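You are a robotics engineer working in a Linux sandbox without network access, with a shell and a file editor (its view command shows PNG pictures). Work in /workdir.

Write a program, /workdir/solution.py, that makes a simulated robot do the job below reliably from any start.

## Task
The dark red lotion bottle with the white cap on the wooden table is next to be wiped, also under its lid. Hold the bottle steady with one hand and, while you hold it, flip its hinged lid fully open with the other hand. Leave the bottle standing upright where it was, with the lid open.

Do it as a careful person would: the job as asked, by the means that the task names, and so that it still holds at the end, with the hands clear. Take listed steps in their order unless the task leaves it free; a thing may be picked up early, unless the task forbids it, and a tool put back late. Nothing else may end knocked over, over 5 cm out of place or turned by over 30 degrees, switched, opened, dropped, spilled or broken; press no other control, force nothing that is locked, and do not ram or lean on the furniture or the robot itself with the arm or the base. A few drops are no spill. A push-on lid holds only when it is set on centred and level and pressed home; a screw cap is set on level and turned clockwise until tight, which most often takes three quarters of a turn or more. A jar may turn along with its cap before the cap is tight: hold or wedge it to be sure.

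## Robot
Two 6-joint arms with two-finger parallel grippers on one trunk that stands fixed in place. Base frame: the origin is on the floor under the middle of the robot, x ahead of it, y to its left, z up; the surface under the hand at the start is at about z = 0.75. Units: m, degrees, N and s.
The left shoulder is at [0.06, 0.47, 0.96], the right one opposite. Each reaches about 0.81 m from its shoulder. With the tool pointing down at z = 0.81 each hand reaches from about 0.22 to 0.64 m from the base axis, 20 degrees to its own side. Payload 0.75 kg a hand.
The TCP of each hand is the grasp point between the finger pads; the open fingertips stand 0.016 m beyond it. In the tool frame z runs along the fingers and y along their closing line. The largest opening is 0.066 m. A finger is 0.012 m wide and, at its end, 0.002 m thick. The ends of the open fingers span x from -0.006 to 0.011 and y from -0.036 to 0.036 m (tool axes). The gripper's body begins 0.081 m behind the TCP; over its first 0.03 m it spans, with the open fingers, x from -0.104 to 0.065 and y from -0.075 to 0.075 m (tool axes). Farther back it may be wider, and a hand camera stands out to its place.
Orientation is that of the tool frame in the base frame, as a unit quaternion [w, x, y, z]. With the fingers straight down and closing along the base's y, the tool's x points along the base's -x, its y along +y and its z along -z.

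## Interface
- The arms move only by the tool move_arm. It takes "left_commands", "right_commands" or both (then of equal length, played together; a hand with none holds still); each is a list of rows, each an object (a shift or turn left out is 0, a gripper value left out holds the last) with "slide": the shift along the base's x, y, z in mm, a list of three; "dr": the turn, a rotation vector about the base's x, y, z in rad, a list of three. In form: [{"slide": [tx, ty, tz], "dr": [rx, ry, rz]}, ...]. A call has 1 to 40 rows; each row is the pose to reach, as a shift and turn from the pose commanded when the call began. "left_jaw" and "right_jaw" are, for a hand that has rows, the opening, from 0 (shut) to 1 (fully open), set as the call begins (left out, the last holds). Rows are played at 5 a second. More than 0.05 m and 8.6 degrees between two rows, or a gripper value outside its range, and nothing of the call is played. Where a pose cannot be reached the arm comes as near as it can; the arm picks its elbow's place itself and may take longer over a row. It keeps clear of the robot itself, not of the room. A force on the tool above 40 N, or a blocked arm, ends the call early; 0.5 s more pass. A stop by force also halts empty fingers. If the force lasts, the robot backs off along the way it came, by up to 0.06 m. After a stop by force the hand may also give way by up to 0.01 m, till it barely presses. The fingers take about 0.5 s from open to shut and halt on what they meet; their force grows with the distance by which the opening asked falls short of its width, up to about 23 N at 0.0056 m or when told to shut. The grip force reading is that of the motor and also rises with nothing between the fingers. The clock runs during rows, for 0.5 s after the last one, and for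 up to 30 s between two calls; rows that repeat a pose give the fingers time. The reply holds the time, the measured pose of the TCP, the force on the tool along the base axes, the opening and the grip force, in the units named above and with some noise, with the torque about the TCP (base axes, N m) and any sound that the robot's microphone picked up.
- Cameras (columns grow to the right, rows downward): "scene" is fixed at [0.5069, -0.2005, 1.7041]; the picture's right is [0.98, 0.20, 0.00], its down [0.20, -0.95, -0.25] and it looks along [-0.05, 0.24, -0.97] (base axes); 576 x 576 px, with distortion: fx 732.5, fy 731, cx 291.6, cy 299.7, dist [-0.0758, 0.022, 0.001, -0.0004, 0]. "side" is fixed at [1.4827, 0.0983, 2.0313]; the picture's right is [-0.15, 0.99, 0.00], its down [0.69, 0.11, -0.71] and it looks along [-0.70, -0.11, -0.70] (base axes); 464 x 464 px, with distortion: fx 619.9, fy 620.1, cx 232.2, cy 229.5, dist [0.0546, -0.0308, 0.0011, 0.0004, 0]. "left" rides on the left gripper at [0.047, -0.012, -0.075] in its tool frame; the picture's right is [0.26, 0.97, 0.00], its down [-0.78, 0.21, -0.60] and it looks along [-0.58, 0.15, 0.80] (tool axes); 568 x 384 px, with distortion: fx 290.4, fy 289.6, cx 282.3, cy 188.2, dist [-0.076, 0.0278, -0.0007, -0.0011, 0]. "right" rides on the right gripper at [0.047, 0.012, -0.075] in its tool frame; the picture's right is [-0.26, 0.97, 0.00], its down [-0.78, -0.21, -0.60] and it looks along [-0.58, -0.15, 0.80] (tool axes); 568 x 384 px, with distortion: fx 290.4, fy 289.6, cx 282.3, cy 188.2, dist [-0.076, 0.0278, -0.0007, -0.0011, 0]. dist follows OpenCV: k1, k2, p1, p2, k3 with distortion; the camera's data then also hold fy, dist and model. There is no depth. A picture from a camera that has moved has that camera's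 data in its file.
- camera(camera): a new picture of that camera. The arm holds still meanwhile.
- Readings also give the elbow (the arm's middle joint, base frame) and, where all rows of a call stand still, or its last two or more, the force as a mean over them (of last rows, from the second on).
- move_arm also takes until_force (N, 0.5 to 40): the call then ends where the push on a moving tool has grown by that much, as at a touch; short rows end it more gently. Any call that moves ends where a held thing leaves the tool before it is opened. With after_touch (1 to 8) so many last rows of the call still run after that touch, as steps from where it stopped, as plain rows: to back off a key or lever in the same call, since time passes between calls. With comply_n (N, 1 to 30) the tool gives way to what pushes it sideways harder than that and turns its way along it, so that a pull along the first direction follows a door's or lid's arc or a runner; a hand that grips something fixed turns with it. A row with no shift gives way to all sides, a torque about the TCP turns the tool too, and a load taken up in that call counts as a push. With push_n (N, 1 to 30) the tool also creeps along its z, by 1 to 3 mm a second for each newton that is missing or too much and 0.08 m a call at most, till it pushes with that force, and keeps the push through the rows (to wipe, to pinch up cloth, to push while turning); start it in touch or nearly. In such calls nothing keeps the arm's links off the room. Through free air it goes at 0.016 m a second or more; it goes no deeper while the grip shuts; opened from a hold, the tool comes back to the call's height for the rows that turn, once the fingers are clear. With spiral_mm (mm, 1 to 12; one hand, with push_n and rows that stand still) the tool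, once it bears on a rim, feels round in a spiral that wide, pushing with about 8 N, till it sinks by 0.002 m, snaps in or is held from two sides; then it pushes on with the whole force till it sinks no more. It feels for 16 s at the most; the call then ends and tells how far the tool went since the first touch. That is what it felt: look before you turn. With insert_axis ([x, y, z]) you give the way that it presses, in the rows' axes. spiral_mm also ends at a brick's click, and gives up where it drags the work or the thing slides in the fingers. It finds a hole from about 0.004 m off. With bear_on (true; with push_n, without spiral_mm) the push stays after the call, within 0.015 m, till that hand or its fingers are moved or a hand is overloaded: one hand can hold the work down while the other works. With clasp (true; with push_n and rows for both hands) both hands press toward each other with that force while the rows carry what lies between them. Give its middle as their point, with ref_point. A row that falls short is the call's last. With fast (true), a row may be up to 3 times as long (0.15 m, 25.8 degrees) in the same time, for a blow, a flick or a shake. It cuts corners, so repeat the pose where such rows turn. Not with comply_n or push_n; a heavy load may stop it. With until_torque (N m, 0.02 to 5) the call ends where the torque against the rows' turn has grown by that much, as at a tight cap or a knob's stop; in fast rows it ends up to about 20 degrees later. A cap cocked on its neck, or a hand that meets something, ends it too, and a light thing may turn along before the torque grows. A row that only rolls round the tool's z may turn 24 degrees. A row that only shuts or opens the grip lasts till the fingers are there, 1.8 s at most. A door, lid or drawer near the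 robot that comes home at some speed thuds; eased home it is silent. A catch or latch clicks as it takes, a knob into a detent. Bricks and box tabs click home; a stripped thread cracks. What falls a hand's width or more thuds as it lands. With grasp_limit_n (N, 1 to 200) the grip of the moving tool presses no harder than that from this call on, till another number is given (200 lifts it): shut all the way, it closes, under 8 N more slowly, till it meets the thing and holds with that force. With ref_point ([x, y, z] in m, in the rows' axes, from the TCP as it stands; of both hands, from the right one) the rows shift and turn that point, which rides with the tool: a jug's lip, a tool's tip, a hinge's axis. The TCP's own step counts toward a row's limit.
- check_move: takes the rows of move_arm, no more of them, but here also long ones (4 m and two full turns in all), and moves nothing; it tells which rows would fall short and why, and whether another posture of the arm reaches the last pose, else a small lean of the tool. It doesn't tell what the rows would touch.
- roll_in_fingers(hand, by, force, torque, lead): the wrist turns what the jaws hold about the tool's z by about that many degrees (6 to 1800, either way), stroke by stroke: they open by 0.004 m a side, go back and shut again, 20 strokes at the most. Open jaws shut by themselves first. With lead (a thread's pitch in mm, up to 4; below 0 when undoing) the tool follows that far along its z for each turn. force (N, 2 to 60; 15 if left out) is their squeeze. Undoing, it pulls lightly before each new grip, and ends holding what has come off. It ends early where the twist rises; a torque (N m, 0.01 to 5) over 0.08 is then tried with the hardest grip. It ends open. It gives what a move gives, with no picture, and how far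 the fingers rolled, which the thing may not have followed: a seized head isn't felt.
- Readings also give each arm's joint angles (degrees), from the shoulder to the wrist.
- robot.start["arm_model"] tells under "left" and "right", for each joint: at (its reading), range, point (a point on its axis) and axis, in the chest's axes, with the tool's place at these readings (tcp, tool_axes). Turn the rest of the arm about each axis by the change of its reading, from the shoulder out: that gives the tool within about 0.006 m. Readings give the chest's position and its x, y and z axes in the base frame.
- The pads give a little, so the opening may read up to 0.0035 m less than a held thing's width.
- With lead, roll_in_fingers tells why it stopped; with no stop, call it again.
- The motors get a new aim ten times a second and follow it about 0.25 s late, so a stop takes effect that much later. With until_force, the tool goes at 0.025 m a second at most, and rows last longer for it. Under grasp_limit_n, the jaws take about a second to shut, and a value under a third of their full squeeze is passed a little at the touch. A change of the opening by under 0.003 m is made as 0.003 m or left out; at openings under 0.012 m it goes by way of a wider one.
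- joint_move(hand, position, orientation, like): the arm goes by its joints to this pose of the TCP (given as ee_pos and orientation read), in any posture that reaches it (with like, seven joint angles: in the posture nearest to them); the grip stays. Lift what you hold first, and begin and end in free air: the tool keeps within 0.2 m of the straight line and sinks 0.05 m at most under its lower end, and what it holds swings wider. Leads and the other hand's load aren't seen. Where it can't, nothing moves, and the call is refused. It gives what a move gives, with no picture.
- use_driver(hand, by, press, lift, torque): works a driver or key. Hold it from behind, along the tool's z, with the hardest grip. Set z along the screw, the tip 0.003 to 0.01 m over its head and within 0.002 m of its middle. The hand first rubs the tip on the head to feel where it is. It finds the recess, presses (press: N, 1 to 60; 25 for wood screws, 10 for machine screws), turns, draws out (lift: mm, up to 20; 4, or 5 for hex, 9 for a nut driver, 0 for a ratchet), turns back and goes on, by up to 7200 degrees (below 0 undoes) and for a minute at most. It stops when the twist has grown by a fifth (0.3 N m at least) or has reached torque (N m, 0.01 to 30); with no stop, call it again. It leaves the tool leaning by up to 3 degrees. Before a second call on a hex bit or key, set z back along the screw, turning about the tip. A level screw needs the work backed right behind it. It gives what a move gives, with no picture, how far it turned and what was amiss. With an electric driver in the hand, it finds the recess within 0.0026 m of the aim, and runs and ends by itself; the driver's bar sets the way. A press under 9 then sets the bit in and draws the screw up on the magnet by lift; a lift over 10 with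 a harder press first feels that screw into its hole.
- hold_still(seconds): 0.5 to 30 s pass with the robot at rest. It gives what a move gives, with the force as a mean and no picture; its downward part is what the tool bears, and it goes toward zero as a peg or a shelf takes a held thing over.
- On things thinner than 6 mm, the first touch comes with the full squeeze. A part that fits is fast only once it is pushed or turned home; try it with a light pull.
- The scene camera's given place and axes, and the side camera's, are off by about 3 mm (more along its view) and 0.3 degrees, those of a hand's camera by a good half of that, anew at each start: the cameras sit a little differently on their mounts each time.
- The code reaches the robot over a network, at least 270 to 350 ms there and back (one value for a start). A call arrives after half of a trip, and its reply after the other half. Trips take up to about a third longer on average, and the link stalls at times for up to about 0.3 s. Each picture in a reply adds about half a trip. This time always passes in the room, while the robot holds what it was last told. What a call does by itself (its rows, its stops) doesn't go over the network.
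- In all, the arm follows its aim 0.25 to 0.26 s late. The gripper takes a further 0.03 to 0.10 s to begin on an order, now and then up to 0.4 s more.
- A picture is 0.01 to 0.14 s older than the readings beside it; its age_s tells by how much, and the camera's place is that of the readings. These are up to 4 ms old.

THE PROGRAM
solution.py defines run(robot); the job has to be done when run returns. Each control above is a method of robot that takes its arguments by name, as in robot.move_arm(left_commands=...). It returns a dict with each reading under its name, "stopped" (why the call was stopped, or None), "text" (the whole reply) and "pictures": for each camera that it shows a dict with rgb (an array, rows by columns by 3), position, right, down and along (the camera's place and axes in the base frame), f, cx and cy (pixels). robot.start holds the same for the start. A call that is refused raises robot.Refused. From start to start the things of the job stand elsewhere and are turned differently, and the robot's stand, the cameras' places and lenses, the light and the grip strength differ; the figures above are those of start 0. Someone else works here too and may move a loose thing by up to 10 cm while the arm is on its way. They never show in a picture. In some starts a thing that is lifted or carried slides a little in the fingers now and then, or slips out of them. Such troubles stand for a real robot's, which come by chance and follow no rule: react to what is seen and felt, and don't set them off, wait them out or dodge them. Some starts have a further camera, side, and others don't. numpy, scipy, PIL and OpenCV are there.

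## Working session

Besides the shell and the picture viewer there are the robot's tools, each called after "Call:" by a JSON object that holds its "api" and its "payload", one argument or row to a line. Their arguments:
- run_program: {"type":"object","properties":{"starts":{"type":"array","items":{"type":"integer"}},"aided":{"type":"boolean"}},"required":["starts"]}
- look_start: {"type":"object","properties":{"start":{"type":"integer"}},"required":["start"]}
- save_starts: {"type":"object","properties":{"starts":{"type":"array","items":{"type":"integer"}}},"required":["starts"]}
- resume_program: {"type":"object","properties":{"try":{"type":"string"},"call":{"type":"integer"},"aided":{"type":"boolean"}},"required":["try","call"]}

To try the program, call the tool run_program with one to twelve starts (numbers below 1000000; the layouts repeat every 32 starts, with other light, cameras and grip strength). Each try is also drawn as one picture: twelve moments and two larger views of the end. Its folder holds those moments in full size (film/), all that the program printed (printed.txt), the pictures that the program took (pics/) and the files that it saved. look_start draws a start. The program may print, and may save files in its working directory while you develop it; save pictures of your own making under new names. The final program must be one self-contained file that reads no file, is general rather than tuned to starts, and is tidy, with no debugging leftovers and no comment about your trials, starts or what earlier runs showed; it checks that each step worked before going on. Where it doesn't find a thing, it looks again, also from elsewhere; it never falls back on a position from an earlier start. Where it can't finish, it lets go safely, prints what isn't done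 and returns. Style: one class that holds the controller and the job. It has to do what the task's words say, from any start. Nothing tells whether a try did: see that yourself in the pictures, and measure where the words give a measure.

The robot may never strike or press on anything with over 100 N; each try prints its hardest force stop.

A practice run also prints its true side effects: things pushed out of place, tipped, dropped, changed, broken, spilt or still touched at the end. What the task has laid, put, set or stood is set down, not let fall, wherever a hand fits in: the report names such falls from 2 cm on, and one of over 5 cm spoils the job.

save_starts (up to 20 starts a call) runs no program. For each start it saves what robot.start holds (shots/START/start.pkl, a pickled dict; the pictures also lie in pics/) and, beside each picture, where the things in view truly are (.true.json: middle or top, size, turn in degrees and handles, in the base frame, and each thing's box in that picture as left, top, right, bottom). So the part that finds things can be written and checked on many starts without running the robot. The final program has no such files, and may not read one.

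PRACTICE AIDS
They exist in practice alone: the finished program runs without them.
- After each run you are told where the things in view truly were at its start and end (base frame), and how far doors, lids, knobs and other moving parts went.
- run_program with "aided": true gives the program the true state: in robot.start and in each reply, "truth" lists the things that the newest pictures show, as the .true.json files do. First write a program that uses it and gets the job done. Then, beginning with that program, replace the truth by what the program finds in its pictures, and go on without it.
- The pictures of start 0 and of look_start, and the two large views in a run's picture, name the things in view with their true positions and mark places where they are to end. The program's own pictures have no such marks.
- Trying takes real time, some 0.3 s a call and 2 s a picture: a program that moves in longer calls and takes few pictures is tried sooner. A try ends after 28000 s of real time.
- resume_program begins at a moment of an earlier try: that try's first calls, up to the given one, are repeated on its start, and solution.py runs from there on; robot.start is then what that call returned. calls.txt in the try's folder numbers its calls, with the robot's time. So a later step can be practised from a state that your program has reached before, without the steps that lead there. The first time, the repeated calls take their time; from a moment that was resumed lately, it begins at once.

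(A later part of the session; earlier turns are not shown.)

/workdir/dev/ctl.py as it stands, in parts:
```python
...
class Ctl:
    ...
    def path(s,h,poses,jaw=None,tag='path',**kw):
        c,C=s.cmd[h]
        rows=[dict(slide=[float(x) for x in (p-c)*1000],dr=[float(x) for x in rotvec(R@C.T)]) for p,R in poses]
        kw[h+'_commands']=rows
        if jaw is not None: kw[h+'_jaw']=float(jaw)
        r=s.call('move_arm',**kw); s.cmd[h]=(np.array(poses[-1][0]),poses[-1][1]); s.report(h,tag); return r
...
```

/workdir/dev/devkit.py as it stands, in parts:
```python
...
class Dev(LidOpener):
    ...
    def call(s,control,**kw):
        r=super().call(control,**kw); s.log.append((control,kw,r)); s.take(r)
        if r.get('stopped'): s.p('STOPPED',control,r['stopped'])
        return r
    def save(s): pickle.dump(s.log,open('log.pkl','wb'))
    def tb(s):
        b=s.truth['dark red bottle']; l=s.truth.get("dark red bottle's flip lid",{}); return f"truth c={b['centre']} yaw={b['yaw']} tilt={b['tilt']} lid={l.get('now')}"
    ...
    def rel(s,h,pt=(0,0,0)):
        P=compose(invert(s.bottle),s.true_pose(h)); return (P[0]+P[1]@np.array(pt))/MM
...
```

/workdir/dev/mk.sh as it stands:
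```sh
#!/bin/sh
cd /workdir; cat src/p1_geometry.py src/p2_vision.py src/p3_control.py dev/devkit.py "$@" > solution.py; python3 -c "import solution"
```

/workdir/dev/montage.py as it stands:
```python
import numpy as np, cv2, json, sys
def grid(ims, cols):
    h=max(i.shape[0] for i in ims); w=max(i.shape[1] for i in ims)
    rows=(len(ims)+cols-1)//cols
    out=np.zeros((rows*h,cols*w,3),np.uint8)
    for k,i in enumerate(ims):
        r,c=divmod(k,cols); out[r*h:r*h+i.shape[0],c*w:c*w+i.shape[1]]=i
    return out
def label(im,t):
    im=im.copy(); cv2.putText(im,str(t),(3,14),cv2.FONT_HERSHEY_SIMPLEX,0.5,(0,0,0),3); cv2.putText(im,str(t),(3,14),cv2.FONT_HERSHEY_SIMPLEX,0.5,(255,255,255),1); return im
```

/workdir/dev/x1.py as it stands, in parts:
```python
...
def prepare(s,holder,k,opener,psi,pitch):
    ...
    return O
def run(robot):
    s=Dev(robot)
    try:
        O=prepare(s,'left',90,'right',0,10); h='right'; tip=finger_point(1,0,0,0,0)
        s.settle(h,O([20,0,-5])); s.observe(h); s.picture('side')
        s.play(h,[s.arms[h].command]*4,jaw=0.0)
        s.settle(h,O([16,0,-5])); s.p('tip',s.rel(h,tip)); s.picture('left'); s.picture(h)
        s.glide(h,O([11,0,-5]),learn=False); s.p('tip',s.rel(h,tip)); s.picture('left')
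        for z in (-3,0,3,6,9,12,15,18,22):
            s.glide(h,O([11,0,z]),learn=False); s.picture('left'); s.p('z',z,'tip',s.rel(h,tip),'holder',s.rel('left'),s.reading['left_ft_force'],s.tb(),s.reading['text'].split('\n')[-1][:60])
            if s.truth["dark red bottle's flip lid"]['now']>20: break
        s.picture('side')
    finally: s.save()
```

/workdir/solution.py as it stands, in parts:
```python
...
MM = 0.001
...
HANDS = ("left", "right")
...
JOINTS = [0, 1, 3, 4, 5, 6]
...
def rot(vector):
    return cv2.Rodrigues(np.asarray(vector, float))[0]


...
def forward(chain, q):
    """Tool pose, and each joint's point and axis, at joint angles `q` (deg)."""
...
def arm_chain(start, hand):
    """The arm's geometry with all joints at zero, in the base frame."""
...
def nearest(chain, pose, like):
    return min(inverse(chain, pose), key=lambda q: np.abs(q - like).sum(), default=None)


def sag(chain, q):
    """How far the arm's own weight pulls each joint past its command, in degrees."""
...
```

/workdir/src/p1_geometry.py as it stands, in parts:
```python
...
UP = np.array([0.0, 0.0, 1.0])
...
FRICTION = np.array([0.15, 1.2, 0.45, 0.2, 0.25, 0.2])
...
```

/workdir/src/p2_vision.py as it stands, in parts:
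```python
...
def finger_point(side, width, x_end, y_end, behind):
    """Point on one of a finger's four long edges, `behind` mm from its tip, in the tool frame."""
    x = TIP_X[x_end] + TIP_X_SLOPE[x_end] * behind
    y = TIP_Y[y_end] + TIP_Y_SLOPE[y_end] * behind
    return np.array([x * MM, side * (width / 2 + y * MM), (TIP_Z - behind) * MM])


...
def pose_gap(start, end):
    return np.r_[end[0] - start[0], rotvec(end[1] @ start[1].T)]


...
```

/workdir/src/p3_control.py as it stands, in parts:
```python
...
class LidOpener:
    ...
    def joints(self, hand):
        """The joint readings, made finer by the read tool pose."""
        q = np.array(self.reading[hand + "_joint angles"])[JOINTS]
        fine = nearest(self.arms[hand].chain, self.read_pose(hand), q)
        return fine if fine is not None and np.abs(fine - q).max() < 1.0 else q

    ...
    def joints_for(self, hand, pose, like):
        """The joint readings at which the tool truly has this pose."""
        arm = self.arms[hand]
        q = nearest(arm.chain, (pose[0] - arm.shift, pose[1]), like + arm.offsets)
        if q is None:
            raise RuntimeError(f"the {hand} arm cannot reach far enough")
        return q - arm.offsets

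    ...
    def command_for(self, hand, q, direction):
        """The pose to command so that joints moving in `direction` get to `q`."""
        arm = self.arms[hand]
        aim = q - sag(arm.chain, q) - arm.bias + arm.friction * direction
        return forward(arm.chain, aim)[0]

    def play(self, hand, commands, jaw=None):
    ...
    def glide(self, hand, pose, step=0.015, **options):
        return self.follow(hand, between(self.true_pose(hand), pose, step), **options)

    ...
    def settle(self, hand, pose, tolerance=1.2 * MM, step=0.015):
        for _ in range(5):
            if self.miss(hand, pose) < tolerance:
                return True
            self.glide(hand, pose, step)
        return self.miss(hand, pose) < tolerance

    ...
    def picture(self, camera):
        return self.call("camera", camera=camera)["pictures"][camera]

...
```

View /workdir/v/a.png

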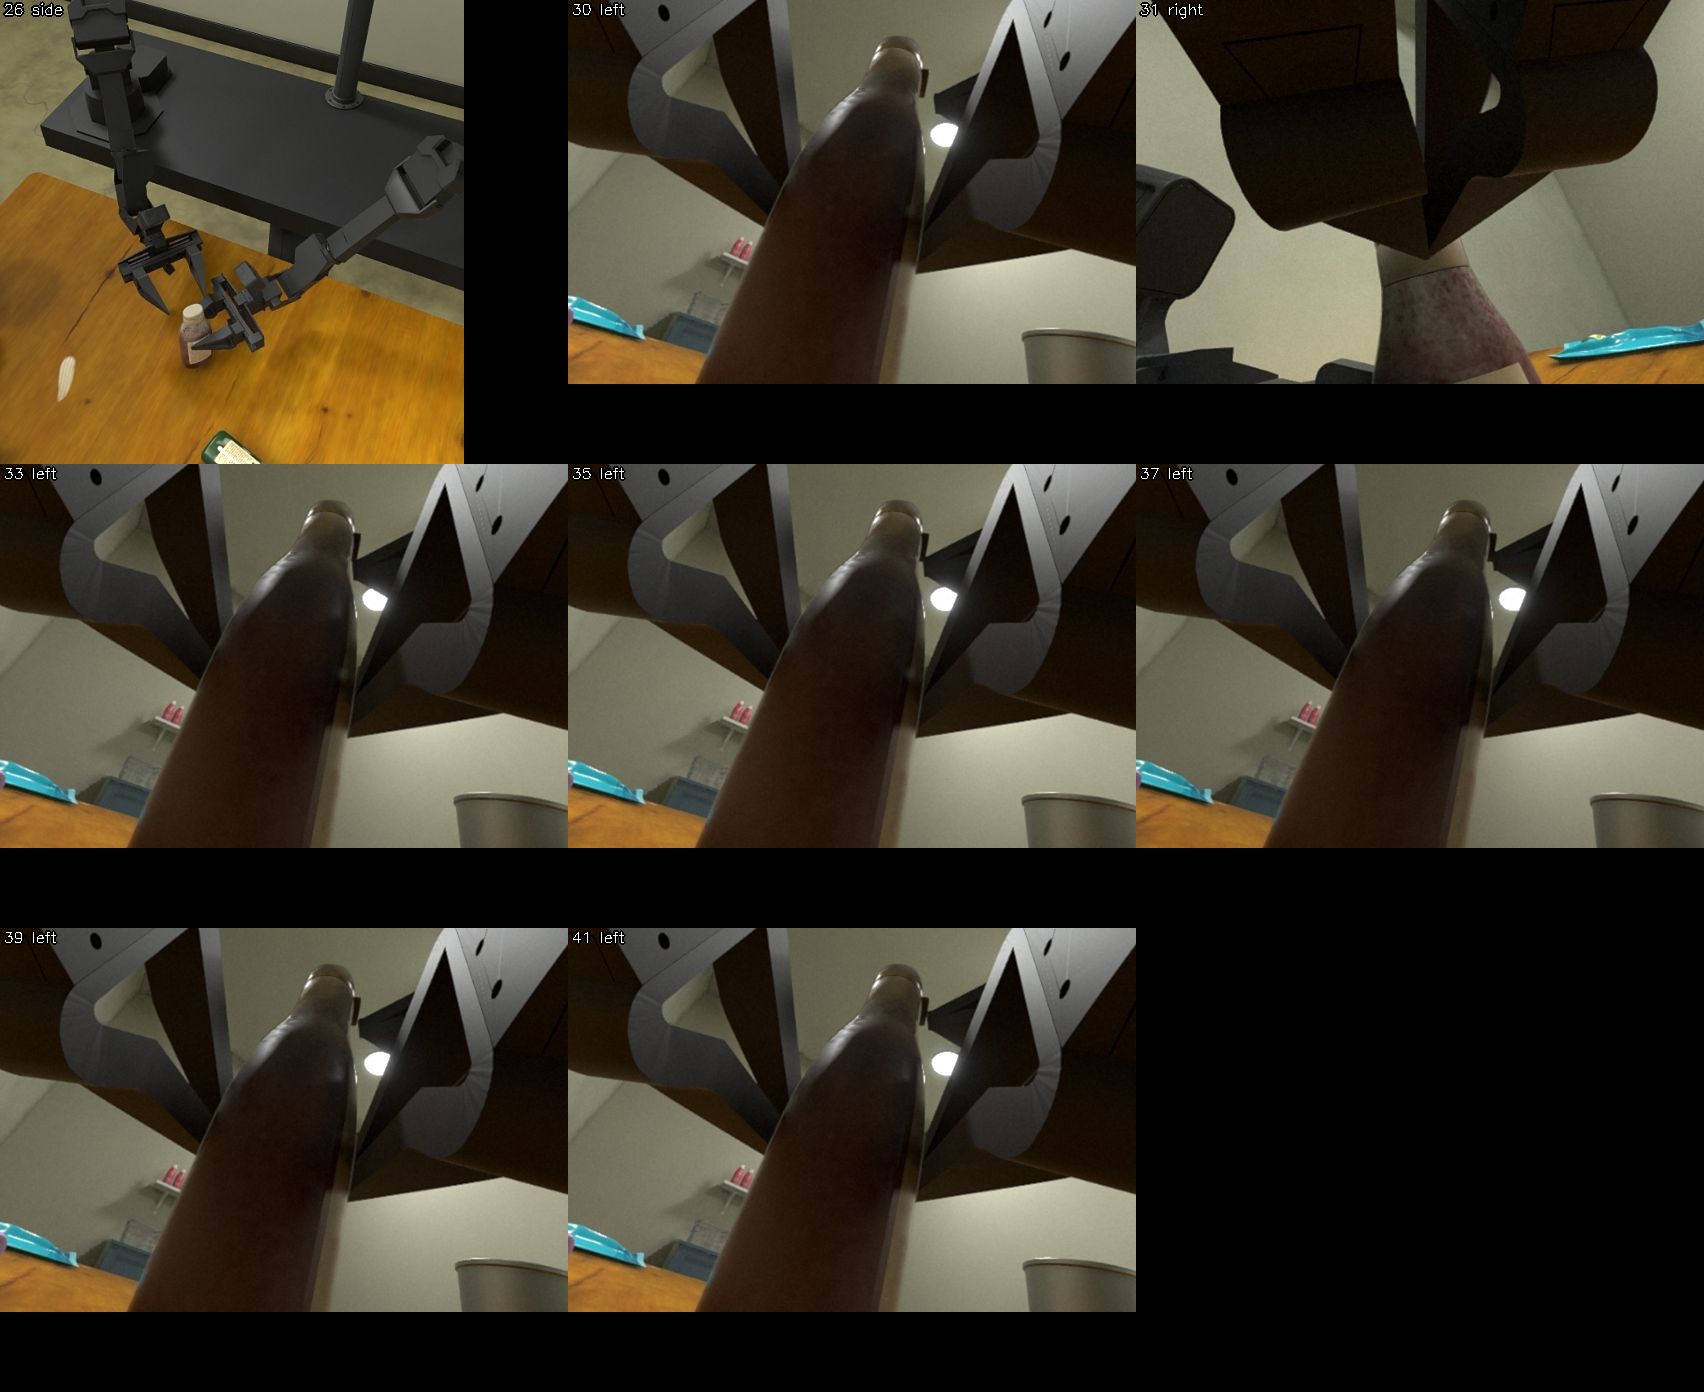

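```bash
cd /workdir && cat > dev/m6.py <<'EOF'
import sys; sys.path.insert(0,'dev')
from montage import *
import pickle
run=sys.argv[1]; cols=int(sys.argv[2]); sc=float(sys.argv[3]); x0,y0,w,h=[int(a) for a in sys.argv[4].split(',')]; idx=[int(a) for a in sys.argv[5:]]
log=pickle.load(open(run+'/log.pkl','rb'))
ims=[]
for i in idx:
    for c,p in log[i][2]['pictures'].items():
        im=p['rgb'][:,:,::-1]
        if c in('left','right'): im=im[::-1,::-1]
        im=(255*(im[y0:y0+h,x0:x0+w]/255)**.55).astype(np.uint8)
        ims.append(label(cv2.resize(im,None,fx=sc,fy=sc,interpolation=cv2.INTER_CUBIC),f'{i} {c}'))
cv2.imwrite('v/a.png',grid(ims,cols))
EOF
python3 dev/m6.py runs/006_start13 4 4 290,10,110,120 30 33 35 37 39 41 43 45 47 49 51
```

```text
(no output)
```

View /workdir/v/a.png

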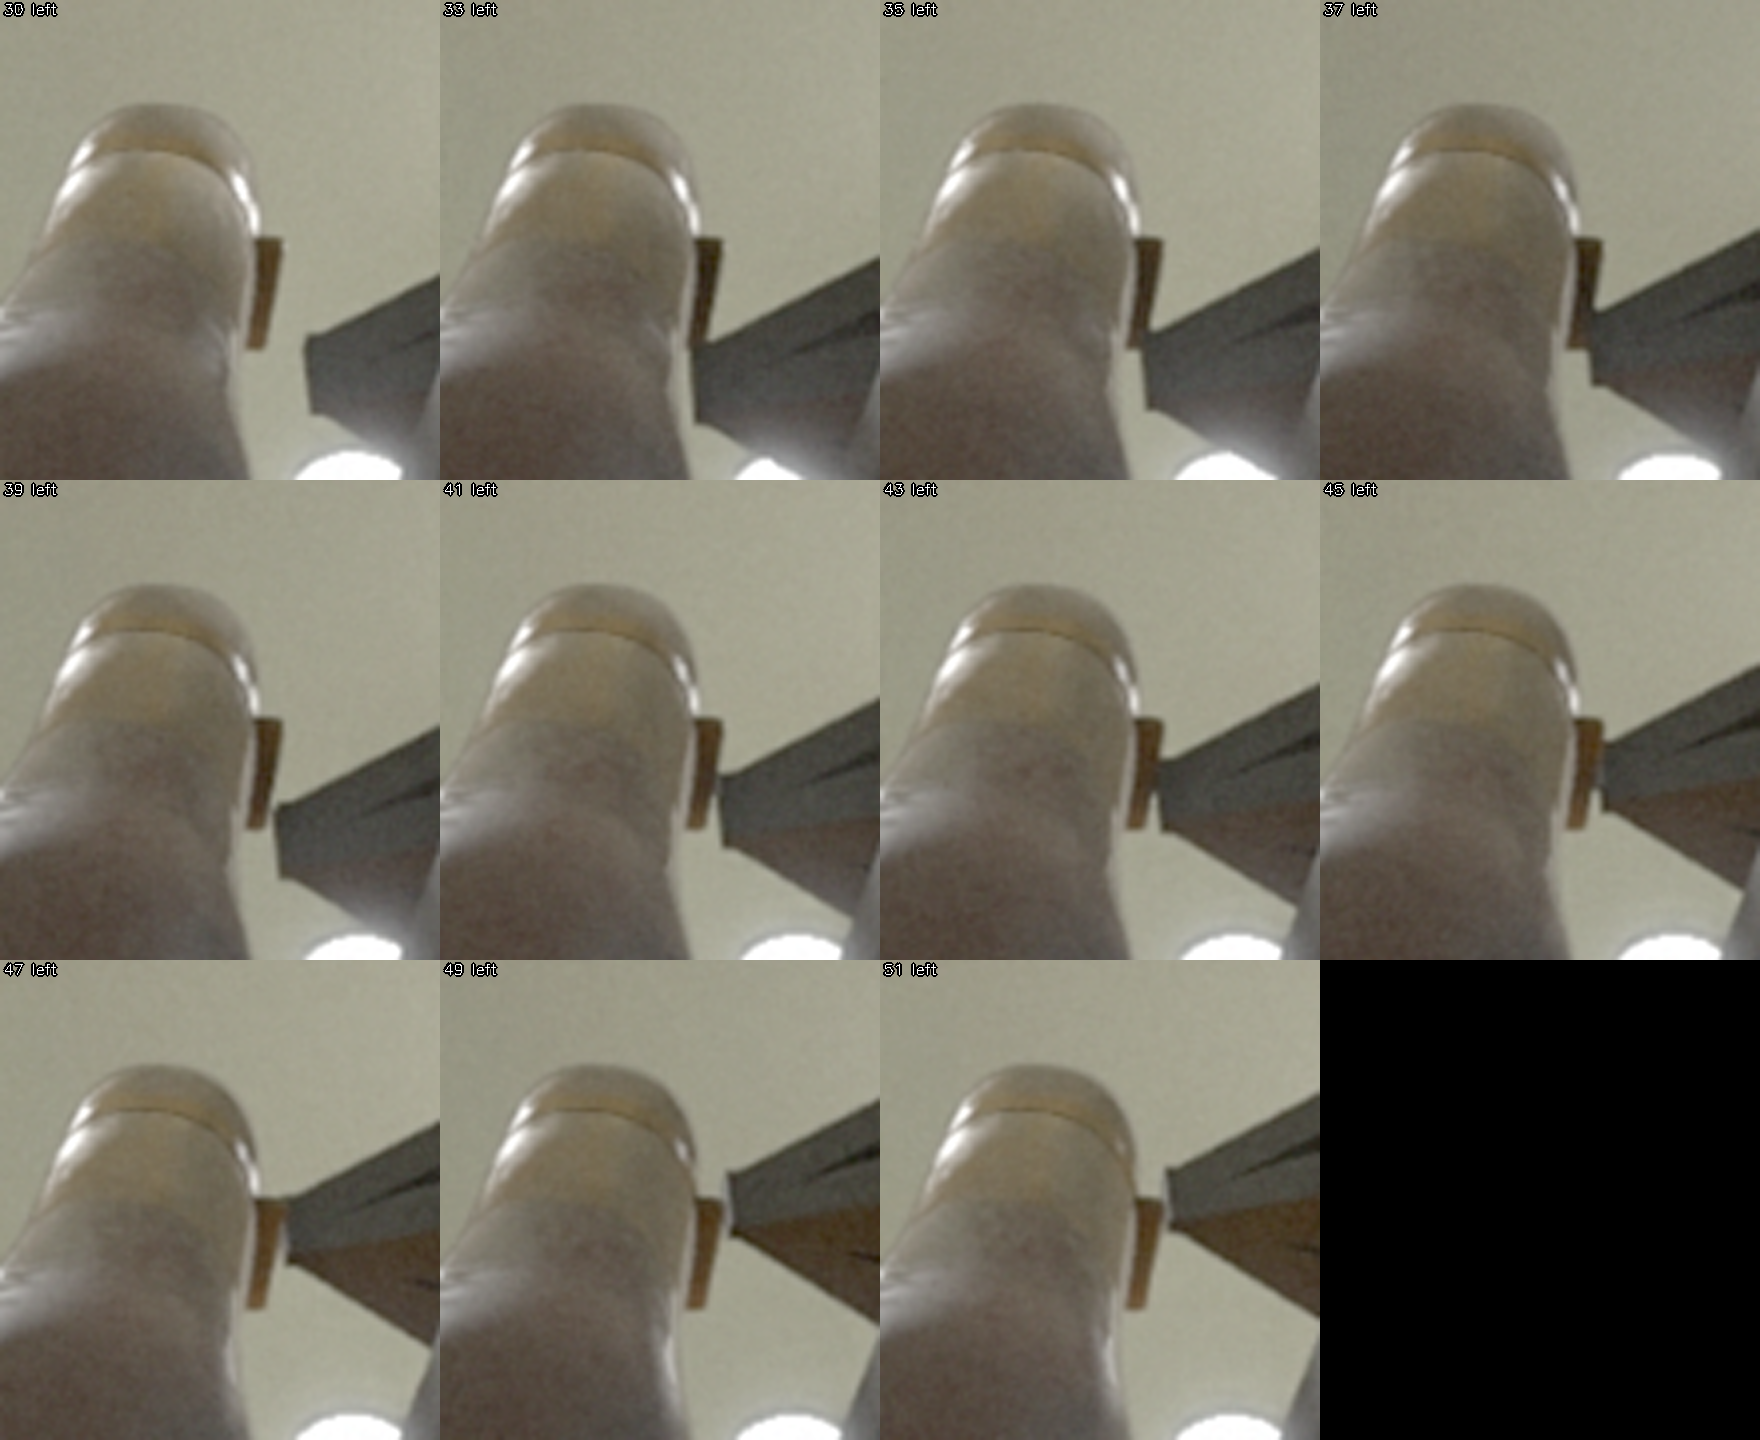

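```bash
cd /workdir && python3 -c "
import sys; sys.path.insert(0,'dev')
from montage import *
import glob
fs=sorted(glob.glob('runs/006_start13/fit_*.png'))
cv2.imwrite('v/a.png',grid([label(cv2.imread(f),f[-7:]) for f in fs],4))"; ls runs/006_start13; sed -n 1,60p dev/s4.py
```

```text
calls.txt
film
film.png
fit_005.png
fit_007.png
fit_009.png
fit_016.png
fit_018.png
fit_021.png
fit_023.png
fit_025.png
log.pkl
out.txt
pics
printed.txt
solution.py
import sys,time,copy; sys.path.insert(0,'dev')
from montage import *; from base import *
exec(open('dev/fit0.py').read())
from scipy.optimize import least_squares
np.set_printoptions(precision=1,suppress=True,linewidth=170,floatmode='fixed',sign=' ')
data=pickle.load(open('dev/s3.pkl','rb'))
st=pickle.load(open('shots/13/start.pkl','rb')); K={h:Kin(st,h) for h in('left','right')}
blocks={'off':(6,.1),'mount':(3,.002),'base':(3,.05),'tool':(3,.05),'gain':(6,.05),'toolrot':(3,.1),'baserot':(3,.05),'sin':(12,.03)}
for use in (['off','mount'],['off','mount','base'],['off','tool'],['off','mount','gain'],['off','mount','sin'],['off','tool','base','toolrot','baserot']):
 print(use)
 for run in('runs/005_start13','runs/005_start22'):
  for h in('left','right'):
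    ds=[d for d in data if d['run']==run and d['h']==h and d['q']>.76 and d['i']!=121]
    A=[];y=[]
    for d in ds:
        tp,tR=d['read']; _,_,pts,ax=K[h].fk(d['qj']); q=np.radians(d['qj'])
        Jq=np.column_stack([np.r_[np.cross(a,d['p0']-o),a] for o,a in zip(pts,ax)])
        B={'off':Jq,'gain':Jq*q,'sin':np.hstack([Jq*np.sin(q),Jq*np.cos(q)]),'mount':np.vstack([tR,np.zeros((3,3))]),'base':np.eye(6)[:,:3],
           'toolrot':np.column_stack([np.r_[np.cross(a,d['p0']-tp),a] for a in tR.T]),'baserot':np.column_stack([np.r_[np.cross(a,d['p0']-pts[0]),a] for a in np.eye(3)])}
        B['tool']=B['mount']; J=np.hstack([B[u] for u in use])
        e=np.r_[d['p0']-d['p'],rotvec(d['R0']@d['R'].T)]; Lw=np.linalg.cholesky(np.linalg.inv(d['C']+np.diag([.0003]*3+[.003]*3)**2)).T
        A.append(Lw@J); y.append(Lw@e)
    sg=np.concatenate([[blocks[u][1]]*blocks[u][0] for u in use])
    A=np.vstack(A+[np.diag(1/sg)]); y=np.r_[np.concatenate(y),np.zeros(len(sg))]
    x=np.linalg.lstsq(A,y,rcond=None)[0]; k=0; s=''
    for u in use:
        n=blocks[u][0]; s+=f" {u} {x[k:k+n]*(1000 if u in('mount','base','tool') else 57.3)}"; k+=n
    print('  ',run[-2:],h[0],'rms %.2f'%np.sqrt(np.mean((A@x-y)**2)),s)
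```

View /workdir/v/a.png

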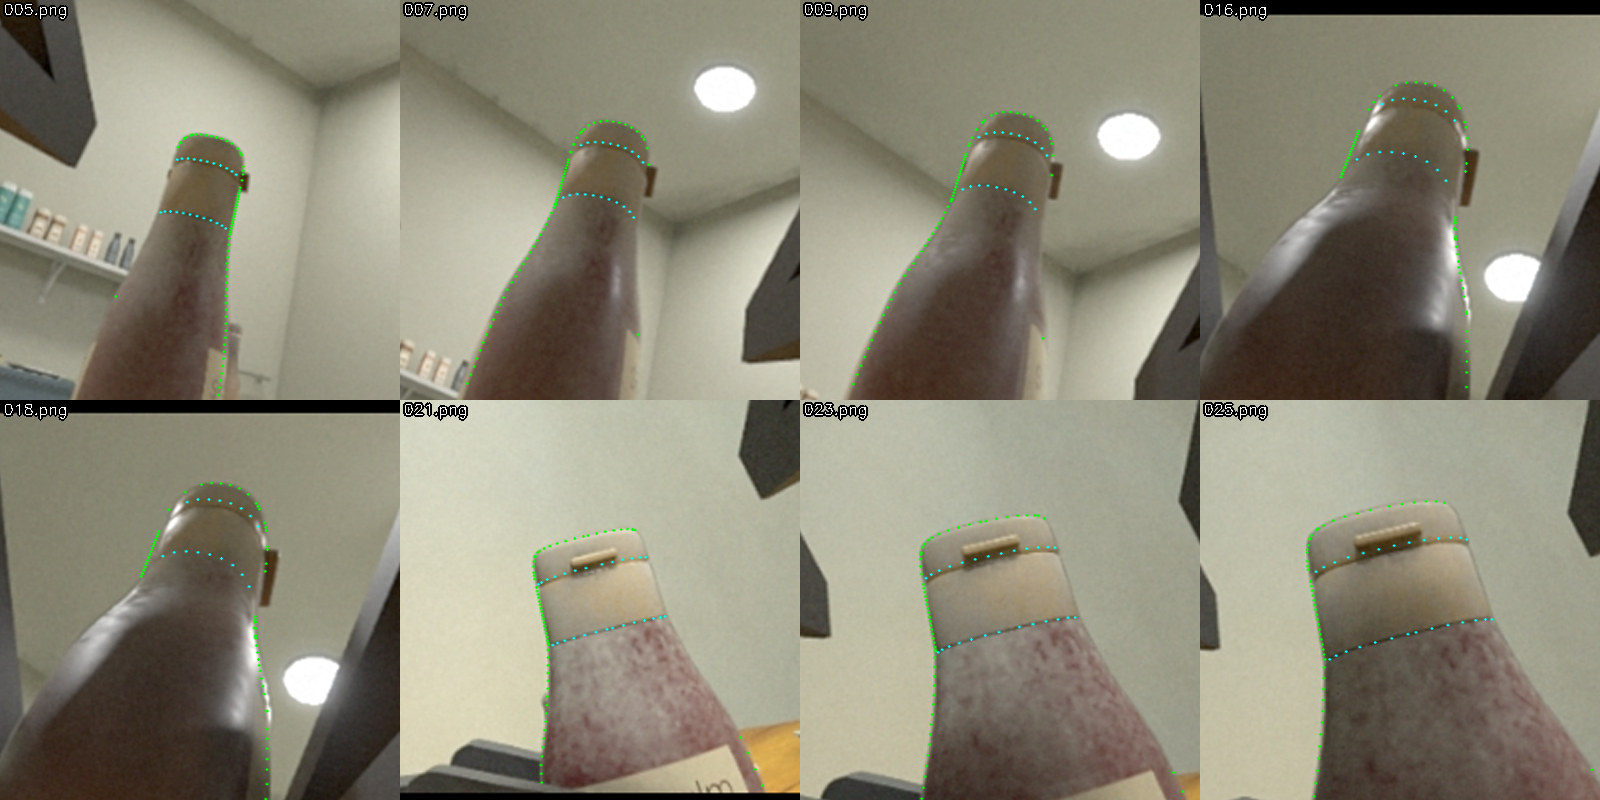

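```bash
cd /workdir && python3 - <<'EOF'
s=open('dev/x1.py').read()
head=s[:s.index('def run(robot)')]
open('dev/prep.py','w').write(head)
open('dev/x2.py','w').write('''
def run(robot):
    s=Dev(robot)
    try:
        O=prepare(s,'left',90,'right',0,10); h='right'; tip=finger_point(1,0,0,0,0)
        s.play(h,[s.arms[h].command]*4,jaw=0.0)
        s.settle(h,O([16,0,-5]))
        def go(x,z):
            s.glide(h,O([x,0,z]),learn=False); txt=s.reading['text']; s.picture('left'); s.p('xz',x,z,'tip',s.rel(h,tip),'holder',s.rel('left'),s.reading['left_ft_force'],s.tb(),[l for l in txt.split('\\n') if 'sound' in l.lower() or 'hear' in l.lower()])
            return s.truth["dark red bottle's flip lid"]['now']
        for x in (10,8,6): go(x,-5)
        for z in (-2,1,4,7,10,13,16,19,22,26,30):
            if go(6,z)>15: break
        s.picture('side'); s.picture(h)
        z=max(20,s.rel(h,tip)[2])
        for x in (6,0,-6,-12,-18,-24,-30,-36):
            go(x,z)
        s.picture('side'); s.picture(h)
        go(-20,40); go(30,40); s.picture('side'); s.picture('scene')
        s.play(h,[s.arms[h].command]*4,jaw=1.0); s.glide(h,O([60,0,-10])); s.picture(h)
    finally: s.save()
''')
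EOF
dev/mk.sh dev/prep.py dev/x2.py
```

```text
(no output)
```

Call:
{"api": "run_program", "payload": {
  "starts": [13],
  "aided": true
}}

```text
start 13: the program ran to its end; ended at 105 s after 82 calls; force stops 0; side effects: red bottle is still touched; picture: runs/007_start13/film.png
truly, at the start (base frame, m): dark red bottle middle [0.515, -0.031, 0.83], turned -38.0 degrees; dark red bottle's flip lid middle [0.515, -0.031, 0.912], turned to -0.0 degrees (shut 0.0, open 150.0); dark green bottle middle [0.673, 0.141, 0.77], turned 166.0 degrees
truly, at the end (base frame, m): dark red bottle middle [0.515, -0.03, 0.832], turned -43.0 degrees; dark red bottle's flip lid middle [0.524, -0.026, 0.913], turned to -0.0 degrees (shut 0.0, open 150.0); dark green bottle middle [0.673, 0.141, 0.77], turned 166.0 degrees; lilac bottle middle [0.741, 0.125, 0.767], turned -14.0 degrees; dark green bottle's flip lid middle [0.694, 0.221, 0.77], turned to -0.0 degrees (shut 0.0, open 150.0); small trash bin middle [0.63, -0.5, 0.831], turned -60.0 degrees
truly, parts that move: dark red bottle's flip lid turns from 0 (shut) to 150 (open) degrees: -0 at the start, -0 to 0.4 on the way, -0 at the end; dark green bottle's flip lid turns from 0 (shut) to 150 (open) degrees: -0 at the start, -0 to -0 on the way, -0 at the end; lilac bottle's flip lid turns from 0 (shut) to 150 (open) degrees: -0 at the start, -0 to -0 on the way, -0 at the end
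```

```bash
cd /workdir && cat $(ls -d runs/* | tail -1)/out.txt | cut -c1-200 | tail -n +22
```

```text
25  move r 2 t 44.0 err [-0.1 -0.6  0.1] F [-3.2, -3.7, 0.3] w 0.0 24.2
26  move r 1 t 45.6 err [-0.3 -1.3 -1.2] F [-7.2, -5.8, 0.2] w 0.0 23.9
27 xz 10 -5 tip [ 9.7 -1.2 -6.2] holder [ -0.1   2.1 -68.1] [-3.0, 3.8, 5.7] truth c=[0.516, -0.033, 0.83] yaw=-39.0 tilt=0 lid=-0.0 []
28  move r 1 t 47.7 err [ 0.3 -0.3  0.7] F [-5.2, -6.8, 0.0] w 0.0 24.1
29 xz 8 -5 tip [ 8.3 -0.1 -4.2] holder [ -1.2   2.5 -67.9] [-3.3, 4.3, 5.3] truth c=[0.517, -0.032, 0.83] yaw=-38.0 tilt=0 lid=-0.0 []
30  move r 1 t 49.7 err [ 0.4  0.2  0.3] F [-7.9, -8.4, 0.7] w 0.0 24.4
31 xz 6 -5 tip [ 6.4  0.4 -4.6] holder [ -3.0   2.8 -68.1] [-0.7, 3.4, 4.5] truth c=[0.518, -0.031, 0.83] yaw=-38.0 tilt=1 lid=-0.0 []
32  move r 1 t 51.8 err [ 0.3  0.1 -1.9] F [5.6, 3.2, -3.4] w 0.0 24.0
33 xz 6 -2 tip [ 6.3  0.2 -3.9] holder [ -3.0   2.8 -68.1] [-1.1, 3.0, 4.5] truth c=[0.518, -0.031, 0.83] yaw=-38.0 tilt=1 lid=-0.0 []
34  move r 1 t 53.8 err [ 0.3  0.1 -1.9] F [7.7, 4.8, -7.6] w 0.0 24.6
35 xz 6 1 tip [ 6.3  0.1 -1.0] holder [ -2.9   2.9 -68.1] [-1.1, 2.5, 5.1] truth c=[0.518, -0.031, 0.83] yaw=-38.0 tilt=0 lid=-0.0 []
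36  move r 1 t 55.9 err [ 0.7  0.1 -4.8] F [4.4, 4.2, -5.2] w 0.0 24.2
37 xz 6 4 tip [ 6.7  0.0 -0.9] holder [ -2.8   2.9 -68.2] [0.0, 3.1, 3.5] truth c=[0.518, -0.031, 0.83] yaw=-38.0 tilt=0 lid=-0.0 []
38  move r 1 t 57.9 err [ 0.5  0.1 -7.2] F [6.1, 4.7, -8.7] w 0.0 24.2
39 xz 6 7 tip [ 6.5 -0.1 -0.3] holder [ -2.8   2.9 -68.2] [-1.4, 2.7, 4.3] truth c=[0.518, -0.031, 0.83] yaw=-38.0 tilt=0 lid=0.1 []
40  move r 1 t 60.0 err [  0.8   0.2 -10.2] F [5.3, 3.7, -11.2] w 0.0 24.0
41 xz 6 10 tip [ 6.8 -0.1 -0.4] holder [ -2.6   2.9 -68.2] [-0.5, 1.6, 4.2] truth c=[0.518, -0.031, 0.83] yaw=-38.0 tilt=0 lid=0.1 []
42  move r 1 t 62.1 err [  1.1   0.3 -13.0] F [3.8, 2.9, -12.5] w 0.0 25.1
43 xz 6 13 tip [ 7.1 -0.1 -0.3] holder [ -2.4   2.9 -68.2] [-0.9, 0.2, 3.6] truth c=[0.518, -0.032, 0.83] yaw=-38.0 tilt=0 lid=0.0 []
44  move r 2 t 64.4 err [  1.6   0.3 -15.5] F [10.7, 7.4, -14.3] w 0.0 24.2
45 xz 6 16 tip [ 7.6 -0.3  0.1] holder [ -2.3   2.7 -67.8] [-0.8, -0.1, 4.6] truth c=[0.517, -0.032, 0.83] yaw=-38.0 tilt=0 lid=0.1 []
46  move r 2 t 66.8 err [  1.9   0.2 -18.0] F [5.8, 2.4, -16.1] w 0.0 24.1
47 xz 6 19 tip [ 8.0 -0.3  0.5] holder [ -1.9   2.7 -67.4] [0.4, 0.9, 4.9] truth c=[0.517, -0.032, 0.831] yaw=-38.0 tilt=0 lid=0.2 []
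48  move r 2 t 69.0 err [  1.8   0.4 -20.2] F [6.7, 3.9, -14.2] w 0.0 24.2
49 xz 6 22 tip [ 7.9 -0.3  1.1] holder [ -1.8   3.1 -67.0] [0.6, 0.8, 4.3] truth c=[0.517, -0.032, 0.831] yaw=-38.0 tilt=0 lid=0.2 []
50  move r 2 t 71.3 err [  1.9   0.3 -23.7] F [7.1, 4.0, -16.5] w 0.0 23.9
51 xz 6 26 tip [ 8.0 -0.5  1.5] holder [ -1.7   3.1 -66.4] [-0.3, 0.0, 4.0] truth c=[0.517, -0.032, 0.832] yaw=-38.0 tilt=0 lid=0.3 []
52  move r 2 t 73.6 err [  2.1   0.4 -27.0] F [8.4, 7.1, -16.9] w 0.0 24.1
53 xz 6 30 tip [ 8.2 -0.4  2.2] holder [ -1.5   3.3 -65.9] [1.1, 0.0, 4.5] truth c=[0.517, -0.033, 0.832] yaw=-38.0 tilt=0 lid=0.3 []
56  move r 2 t 77.0 err [  2.0   0.1 -13.4] F [8.6, 6.0, -9.0] w 0.0 24.5
57 xz 6 20 tip [ 8.1 -0.5  6.1] holder [ -1.7   3.8 -62.2] [0.3, -0.6, 6.6] truth c=[0.518, -0.033, 0.836] yaw=-38.0 tilt=1 lid=0.4 []
58  move r 2 t 79.2 err [  4.6   1.1 -10.9] F [-12.1, -12.0, -6.4] w 0.0 24.5
59 xz 0 20 tip [ 4.7  0.6  8.5] holder [ -4.3   4.6 -59.8] [0.1, 0.9, 6.1] truth c=[0.52, -0.032, 0.838] yaw=-38.0 tilt=1 lid=0.4 []
60  move r 2 t 81.5 err [  3.0   1.9 -12.0] F [-6.1, -6.7, -3.3] w 0.0 24.3
61 xz -6 20 tip [-3.0  1.4  7.5] holder [-10.7   5.1 -60.3] [2.0, 2.1, 5.4] truth c=[0.525, -0.027, 0.838] yaw=-37.0 tilt=2 lid=0.2 []
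62  move r 2 t 83.7 err [  3.2   2.4 -11.1] F [-11.2, -10.3, -2.2] w 0.0 24.4
63 xz -12 20 tip [-8.8  1.9  8.4] holder [-13.2   5.5 -60.8] [2.8, 2.6, 5.0] truth c=[0.526, -0.025, 0.838] yaw=-37.0 tilt=4 lid=0.3 []
64  move r 1 t 86.0 err [  2.4   2.7 -11.1] F [-6.6, -9.2, -3.8] w 0.0 24.0
65 xz -18 20 tip [-15.6   2.2   8.5] holder [-14.9   5.4 -61.9] [4.3, 3.2, 5.5] truth c=[0.526, -0.023, 0.838] yaw=-40.0 tilt=8 lid=0.1 []
66  move r 1 t 88.3 err [  3.0   2.3 -11.0] F [-8.3, -9.2, -2.0] w 0.0 23.9
67 xz -24 20 tip [-20.9   1.8   8.6] holder [-18.3   5.5 -62.6] [3.3, 5.0, 6.4] truth c=[0.528, -0.02, 0.838] yaw=-41.0 tilt=9 lid=0.2 []
68  move r 1 t 90.4 err [  2.8   2.4 -11.0] F [-8.7, -10.0, -4.6] w 0.0 24.0
69 xz -30 20 tip [-27.2   1.9   8.5] holder [-23.3   5.6 -63.0] [5.9, 5.2, 5.9] truth c=[0.532, -0.016, 0.838] yaw=-40.0 tilt=10 lid=0.2 []
70  move r 1 t 92.5 err [  3.1   2.8 -11.8] F [-9.9, -11.2, -4.2] w 0.0 24.7
71 xz -36 20 tip [-32.8   2.3   7.7] holder [-28.2   5.9 -63.6] [4.8, 7.2, 4.7] truth c=[0.535, -0.013, 0.837] yaw=-40.0 tilt=11 lid=0.1 []
74  move r 3 t 95.9 err [  3.0   2.0 -32.3] F [10.5, 6.1, -19.6] w 0.0 24.3
75 xz -20 40 tip [-16.9   0.8   6.8] holder [-13.4   4.3 -64.8] [2.0, 3.1, 5.6] truth c=[0.524, -0.023, 0.836] yaw=-42.0 tilt=10 lid=0.2 []
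76  move r 4 t 98.5 err [ 0.5 -0.0 -1.0] F [6.5, 5.2, -1.9] w 0.0 24.4
77 xz 30 40 tip [30.4 -1.2 39.0] holder [ -1.7   2.8 -67.2] [0.1, 1.4, 4.1] truth c=[0.515, -0.03, 0.833] yaw=-43.0 tilt=7 lid=-0.0 []
81  move r 4 t 104.0 err [ 0.4 -0.2 -1.8] F [0.4, 2.6, -0.7] w 0.0659 0.0
```

```bash
cd /workdir && cat > dev/k1.py <<'EOF'
import sys,pickle; sys.path.insert(0,'.')
from solution import *
np.set_printoptions(precision=3,suppress=True,linewidth=170,floatmode='fixed',sign=' ')
for run in sys.argv[1:]:
  log=pickle.load(open(run+'/log.pkl','rb'))
  st=log[0][2]
  for h in HANDS:
    ch=arm_chain(st,h); cmd=None; E=[];T=[]
    for c,kw,r in log[1:]:
        if c=='joint_move' and kw['hand']==h:
            w,x,y,z=kw['orientation']; cmd=(np.array(kw['position']),Rotation.from_quat([x,y,z,w]).as_matrix())
        elif c=='move_arm' and h+'_commands' in kw and cmd is not None:
            row=kw[h+'_commands'][-1]; cmd=(cmd[0]+np.array(row['slide'])*MM,rot(row['dr'])@cmd[1])
        else: continue
        q=np.array(r[h+'_joint angles'])[JOINTS]; w,x,y,z=r[h+'_orientation']
        P=(np.array(r[h+'_ee_pos']),Rotation.from_quat([x,y,z,w]).as_matrix()); q=nearest(ch,P,q)
        qc=nearest(ch,cmd,q); _,pts,ax=forward(ch,q)
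        tau=np.cross(ax,P[0]-pts)@np.array(r[h+'_ft_force'])+ax@np.array(r[h+'_torque'])
        E.append(q-qc-sag(ch,q)); T.append(tau)
    E=np.array(E);T=np.array(T)
    print(run,h,len(E))
    for j in range(6):
        a,b=np.polyfit(E[:,j],T[:,j],1); print('  j',j,'deg/Nm %.3f'%(1/a),'offset deg %.2f'%(-b/a),'range',E[:,j].min().round(2),E[:,j].max().round(2),'res %.3f'%np.std(T[:,j]-a*E[:,j]-b))
EOF
python3 dev/k1.py runs/007_start13
```

```text
runs/007_start13 left 12
  j 0 deg/Nm 0.441 offset deg 0.07 range -0.06 0.18 res 0.474
  j 1 deg/Nm 0.459 offset deg -0.30 range -1.49 1.12 res 1.473
  j 2 deg/Nm 0.286 offset deg 0.08 range -0.79 0.42 res 0.877
  j 3 deg/Nm -22.233 offset deg 1.59 range -0.35 0.41 res 0.149
  j 4 deg/Nm -0.355 offset deg -0.04 range -0.21 0.45 res 0.675
  j 5 deg/Nm -8.421 offset deg -0.10 range -0.22 -0.03 res 0.052
runs/007_start13 right 32
  j 0 deg/Nm 0.540 offset deg 0.21 range -0.24 0.09 res 0.478
  j 1 deg/Nm 0.301 offset deg -0.39 range -1.1 3.0 res 1.255
  j 2 deg/Nm 0.164 offset deg -0.10 range -0.81 1.07 res 1.145
  j 3 deg/Nm -48.530 offset deg -3.68 range -0.56 0.49 res 0.136
  j 4 deg/Nm 1.087 offset deg -0.79 range -0.4 0.9 res 1.181
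  j 5 deg/Nm 18.284 offset deg 0.32 range -0.51 0.44 res 0.042
```

```bash
cd /workdir && python3 - <<'EOF'
s=open('dev/devkit.py').read()
s+='''
GIVE=np.array([.3,.19,.10,.7,.3,1.0])
def forced(s,h,q,force,at):
    arm=s.arms[h]; _,pts,ax=forward(arm.chain,q+arm.offsets)
    d=GIVE*(np.cross(ax,at-arm.shift-pts)@force)
    return s.command_for(h,q+d,np.clip(d/FRICTION,-1,1))
def play2(s,goals,n=3,dwell=2):
    kw={}
    for h,g in goals.items():
        a=s.arms[h]; gap=pose_gap(a.command,g)
        kw[h+'_commands']=[{'slide':(gap[:3]*min(1,(k+1)/n)/MM).tolist(),'dr':(gap[3:]*min(1,(k+1)/n)).tolist()} for k in range(n+dwell)]; a.command=g
    return s.call('move_arm',**kw)
'''
open('dev/devkit.py','w').write(s)
open('dev/x2.py','w').write('''
def run(robot):
    s=Dev(robot)
    try:
        O=prepare(s,'left',90,'right',0,10); h='right'; H='left'; tip=finger_point(1,0,0,0,0)
        s.play(h,[s.arms[h].command]*4,jaw=0.0)
        s.settle(h,O([16,0,-5]))
        def rep(*a):
            txt=s.reading['text']; s.picture('left'); s.p(*a,'tip',s.rel(h,tip),s.reading[h+'_ft_force'],'holder',s.rel('left'),s.reading['left_ft_force'],s.tb(),txt[txt.index('chest axes'):].split('\\n')[1:])
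            return s.truth["dark red bottle's flip lid"]['now']
        def go(x,z):
            s.glide(h,O([x,0,z]),learn=False); return rep('xz',x,z)
        go(7,-5)
        qh=s.joints(H); qo=s.joints_for(h,O([7,0,0]),s.joints(h)); at=s.bottle[0]+s.bottle[1]@[.013,0,0]
        for F in range(6,34,3):
            play2(s,{h:forced(s,h,qo,UP*F,at),H:forced(s,H,qh,-UP*(F-2),at)})
            if rep('F',F)>15 or s.rel(h,tip)[2]>12: break
        s.picture('side'); s.picture(h)
        play2(s,{H:forced(s,H,qh,-UP*3,at)})
        rep('relax')
        for x,z in ((30,40),(30,22),(10,22),(0,22),(-6,22),(-12,22),(-18,22),(-24,22),(-30,22),(-36,22)):
            go(x,z)
        s.picture('side'); s.picture(h)
        go(-20,40); go(30,40); s.picture('side'); s.picture('scene')
        s.play(h,[s.arms[h].command]*4,jaw=1.0); s.glide(h,O([60,0,-10])); s.picture(h)
    finally: s.save()
''')
EOF
dev/mk.sh dev/prep.py dev/x2.py
```

```text
(no output)
```

Call:
{"api": "run_program", "payload": {
  "starts": [13],
  "aided": true
}}

```text
start 13: the program ran to its end; ended at 97 s after 74 calls; force stops 0; side effects: red bottle is still touched; picture: runs/008_start13/film.png
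truly, at the start (base frame, m): dark red bottle middle [0.515, -0.031, 0.83], turned -38.0 degrees; dark red bottle's flip lid middle [0.515, -0.031, 0.912], turned to -0.0 degrees (shut 0.0, open 150.0); dark green bottle middle [0.673, 0.141, 0.77], turned 166.0 degrees
truly, at the end (base frame, m): dark red bottle middle [0.516, -0.031, 0.83], turned -38.0 degrees; dark red bottle's flip lid middle [0.532, -0.011, 0.909], turned to 150.0 degrees (shut 0.0, open 150.0); dark green bottle middle [0.673, 0.141, 0.77], turned 166.0 degrees; lilac bottle middle [0.741, 0.125, 0.767], turned -14.0 degrees; dark green bottle's flip lid middle [0.694, 0.221, 0.77], turned to -0.0 degrees (shut 0.0, open 150.0); small trash bin middle [0.63, -0.5, 0.831], turned -60.0 degrees
truly, parts that move: dark red bottle's flip lid turns from 0 (shut) to 150 (open) degrees: -0 at the start, -0 to 150 on the way, 150 at the end; dark green bottle's flip lid turns from 0 (shut) to 150 (open) degrees: -0 at the start, -0 to -0 on the way, -0 at the end; lilac bottle's flip lid turns from 0 (shut) to 150 (open) degrees: -0 at the start, -0 to -0 on the way, -0 at the end
```

```bash
cd /workdir && cat $(ls -d runs/* | tail -1)/out.txt | grep -v ' move' | cut -c1-220 | tail -n +12
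```

```text
29 xz 7 -5 tip [ 6.8  1.5 -2.1] [-5.9, -6.1, 1.1] holder [ -2.0   2.1 -67.6] [-2.0, 4.7, 5.4] truth c=[0.517, -0.031, 0.83] yaw=-38.0 tilt=1 lid=-0.0 []
31 F 6 tip [ 6.6  1.8 -0.0] [2.8, 1.2, -13.3] holder [ -2.4   2.1 -67.5] [1.1, -1.5, 4.4] truth c=[0.517, -0.031, 0.83] yaw=-38.0 tilt=1 lid=0.2 []
33 F 9 tip [ 6.4  1.9  0.3] [3.5, 1.4, -16.9] holder [ -2.3   2.3 -67.4] [-2.0, 1.9, 10.1] truth c=[0.517, -0.031, 0.83] yaw=-38.0 tilt=1 lid=0.4 []
35 F 12 tip [ 6.1  1.7  0.4] [0.3, -0.7, -20.9] holder [ -2.6   2.0 -67.6] [5.1, -2.9, 10.7] truth c=[0.517, -0.031, 0.83] yaw=-38.0 tilt=1 lid=0.4 []
37 F 15 tip [ 5.9  1.5  0.9] [3.2, 1.8, -21.1] holder [ -2.8   1.8 -67.6] [5.5, -6.2, 13.0] truth c=[0.517, -0.03, 0.83] yaw=-38.0 tilt=1 lid=1.5 []
39 F 18 tip [  1.3   1.6  33.0] [0.9, -0.5, -9.4] holder [ -1.5   1.2 -68.1] [3.0, -5.6, 13.5] truth c=[0.516, -0.031, 0.83] yaw=-38.0 tilt=0 lid=104.3 []
43 relax tip [  0.7   1.3  35.3] [2.8, 1.8, -8.2] holder [ -1.5   1.5 -67.9] [-3.3, 4.9, 3.5] truth c=[0.516, -0.031, 0.83] yaw=-38.0 tilt=0 lid=104.3 []
45 xz 30 40 tip [30.5 -0.6 40.8] [4.1, 3.8, -4.4] holder [ -1.5   1.7 -67.8] [1.6, -0.7, 0.6] truth c=[0.516, -0.031, 0.83] yaw=-38.0 tilt=0 lid=104.3 []
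47 xz 30 22 tip [ 31.2   0.0  21.3] [-4.6, -5.6, -1.1] holder [ -1.5   1.7 -67.8] [0.2, -1.6, 1.5] truth c=[0.516, -0.031, 0.83] yaw=-38.0 tilt=0 lid=104.3 []
49 xz 10 22 tip [ 9.6 -0.5 23.2] [-1.8, -1.0, -1.1] holder [ -1.5   1.6 -67.8] [1.6, -1.1, 2.0] truth c=[0.516, -0.031, 0.83] yaw=-38.0 tilt=0 lid=104.3 []
51 xz 0 22 tip [  0.3   0.4  21.5] [-4.4, -5.0, 1.4] holder [ -1.5   1.6 -67.8] [0.5, -0.6, 1.4] truth c=[0.516, -0.031, 0.83] yaw=-38.0 tilt=0 lid=104.3 []
53 xz -6 22 tip [-6.1 -0.5 22.3] [-5.3, -4.6, -1.5] holder [ -1.5   1.6 -67.8] [0.0, 0.0, 2.0] truth c=[0.516, -0.031, 0.83] yaw=-38.0 tilt=0 lid=104.3 []
55 xz -12 22 tip [-12.5  -0.6  22.0] [-1.1, -2.6, 0.2] holder [ -1.5   1.6 -67.9] [0.1, -0.3, 1.7] truth c=[0.516, -0.031, 0.83] yaw=-38.0 tilt=0 lid=104.4 []
57 xz -18 22 tip [-18.8  -0.1  22.8] [-1.0, -2.5, -1.2] holder [ -1.5   1.6 -67.9] [-0.4, 0.3, 2.4] truth c=[0.516, -0.031, 0.83] yaw=-38.0 tilt=0 lid=104.4 []
59 xz -24 22 tip [-24.2  -0.3  23.8] [-4.2, -3.9, 0.1] holder [ -1.5   1.6 -67.9] [0.5, -0.4, 1.1] truth c=[0.516, -0.031, 0.83] yaw=-38.0 tilt=0 lid=115.8 []
61 xz -30 22 tip [-30.4   0.8  23.8] [-2.0, -2.8, -1.6] holder [ -1.5   1.6 -67.8] [0.6, 0.6, 1.7] truth c=[0.516, -0.031, 0.83] yaw=-38.0 tilt=0 lid=132.6 []
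63 xz -36 22 tip [-36.7   1.6  23.2] [-1.2, -1.7, 0.4] holder [ -1.5   1.6 -67.8] [1.0, -0.9, 2.1] truth c=[0.516, -0.031, 0.83] yaw=-38.0 tilt=0 lid=146.0 []
67 xz -20 40 tip [-20.4  -1.4  38.7] [4.7, 5.6, -4.4] holder [ -1.5   1.6 -67.9] [0.8, -1.2, 2.2] truth c=[0.516, -0.031, 0.83] yaw=-38.0 tilt=0 lid=150.0 []
69 xz 30 40 tip [29.5 -0.1 40.3] [8.1, 6.5, -7.2] holder [ -1.5   1.5 -67.9] [1.1, -0.4, 3.3] truth c=[0.516, -0.031, 0.83] yaw=-38.0 tilt=0 lid=150.0 []
```

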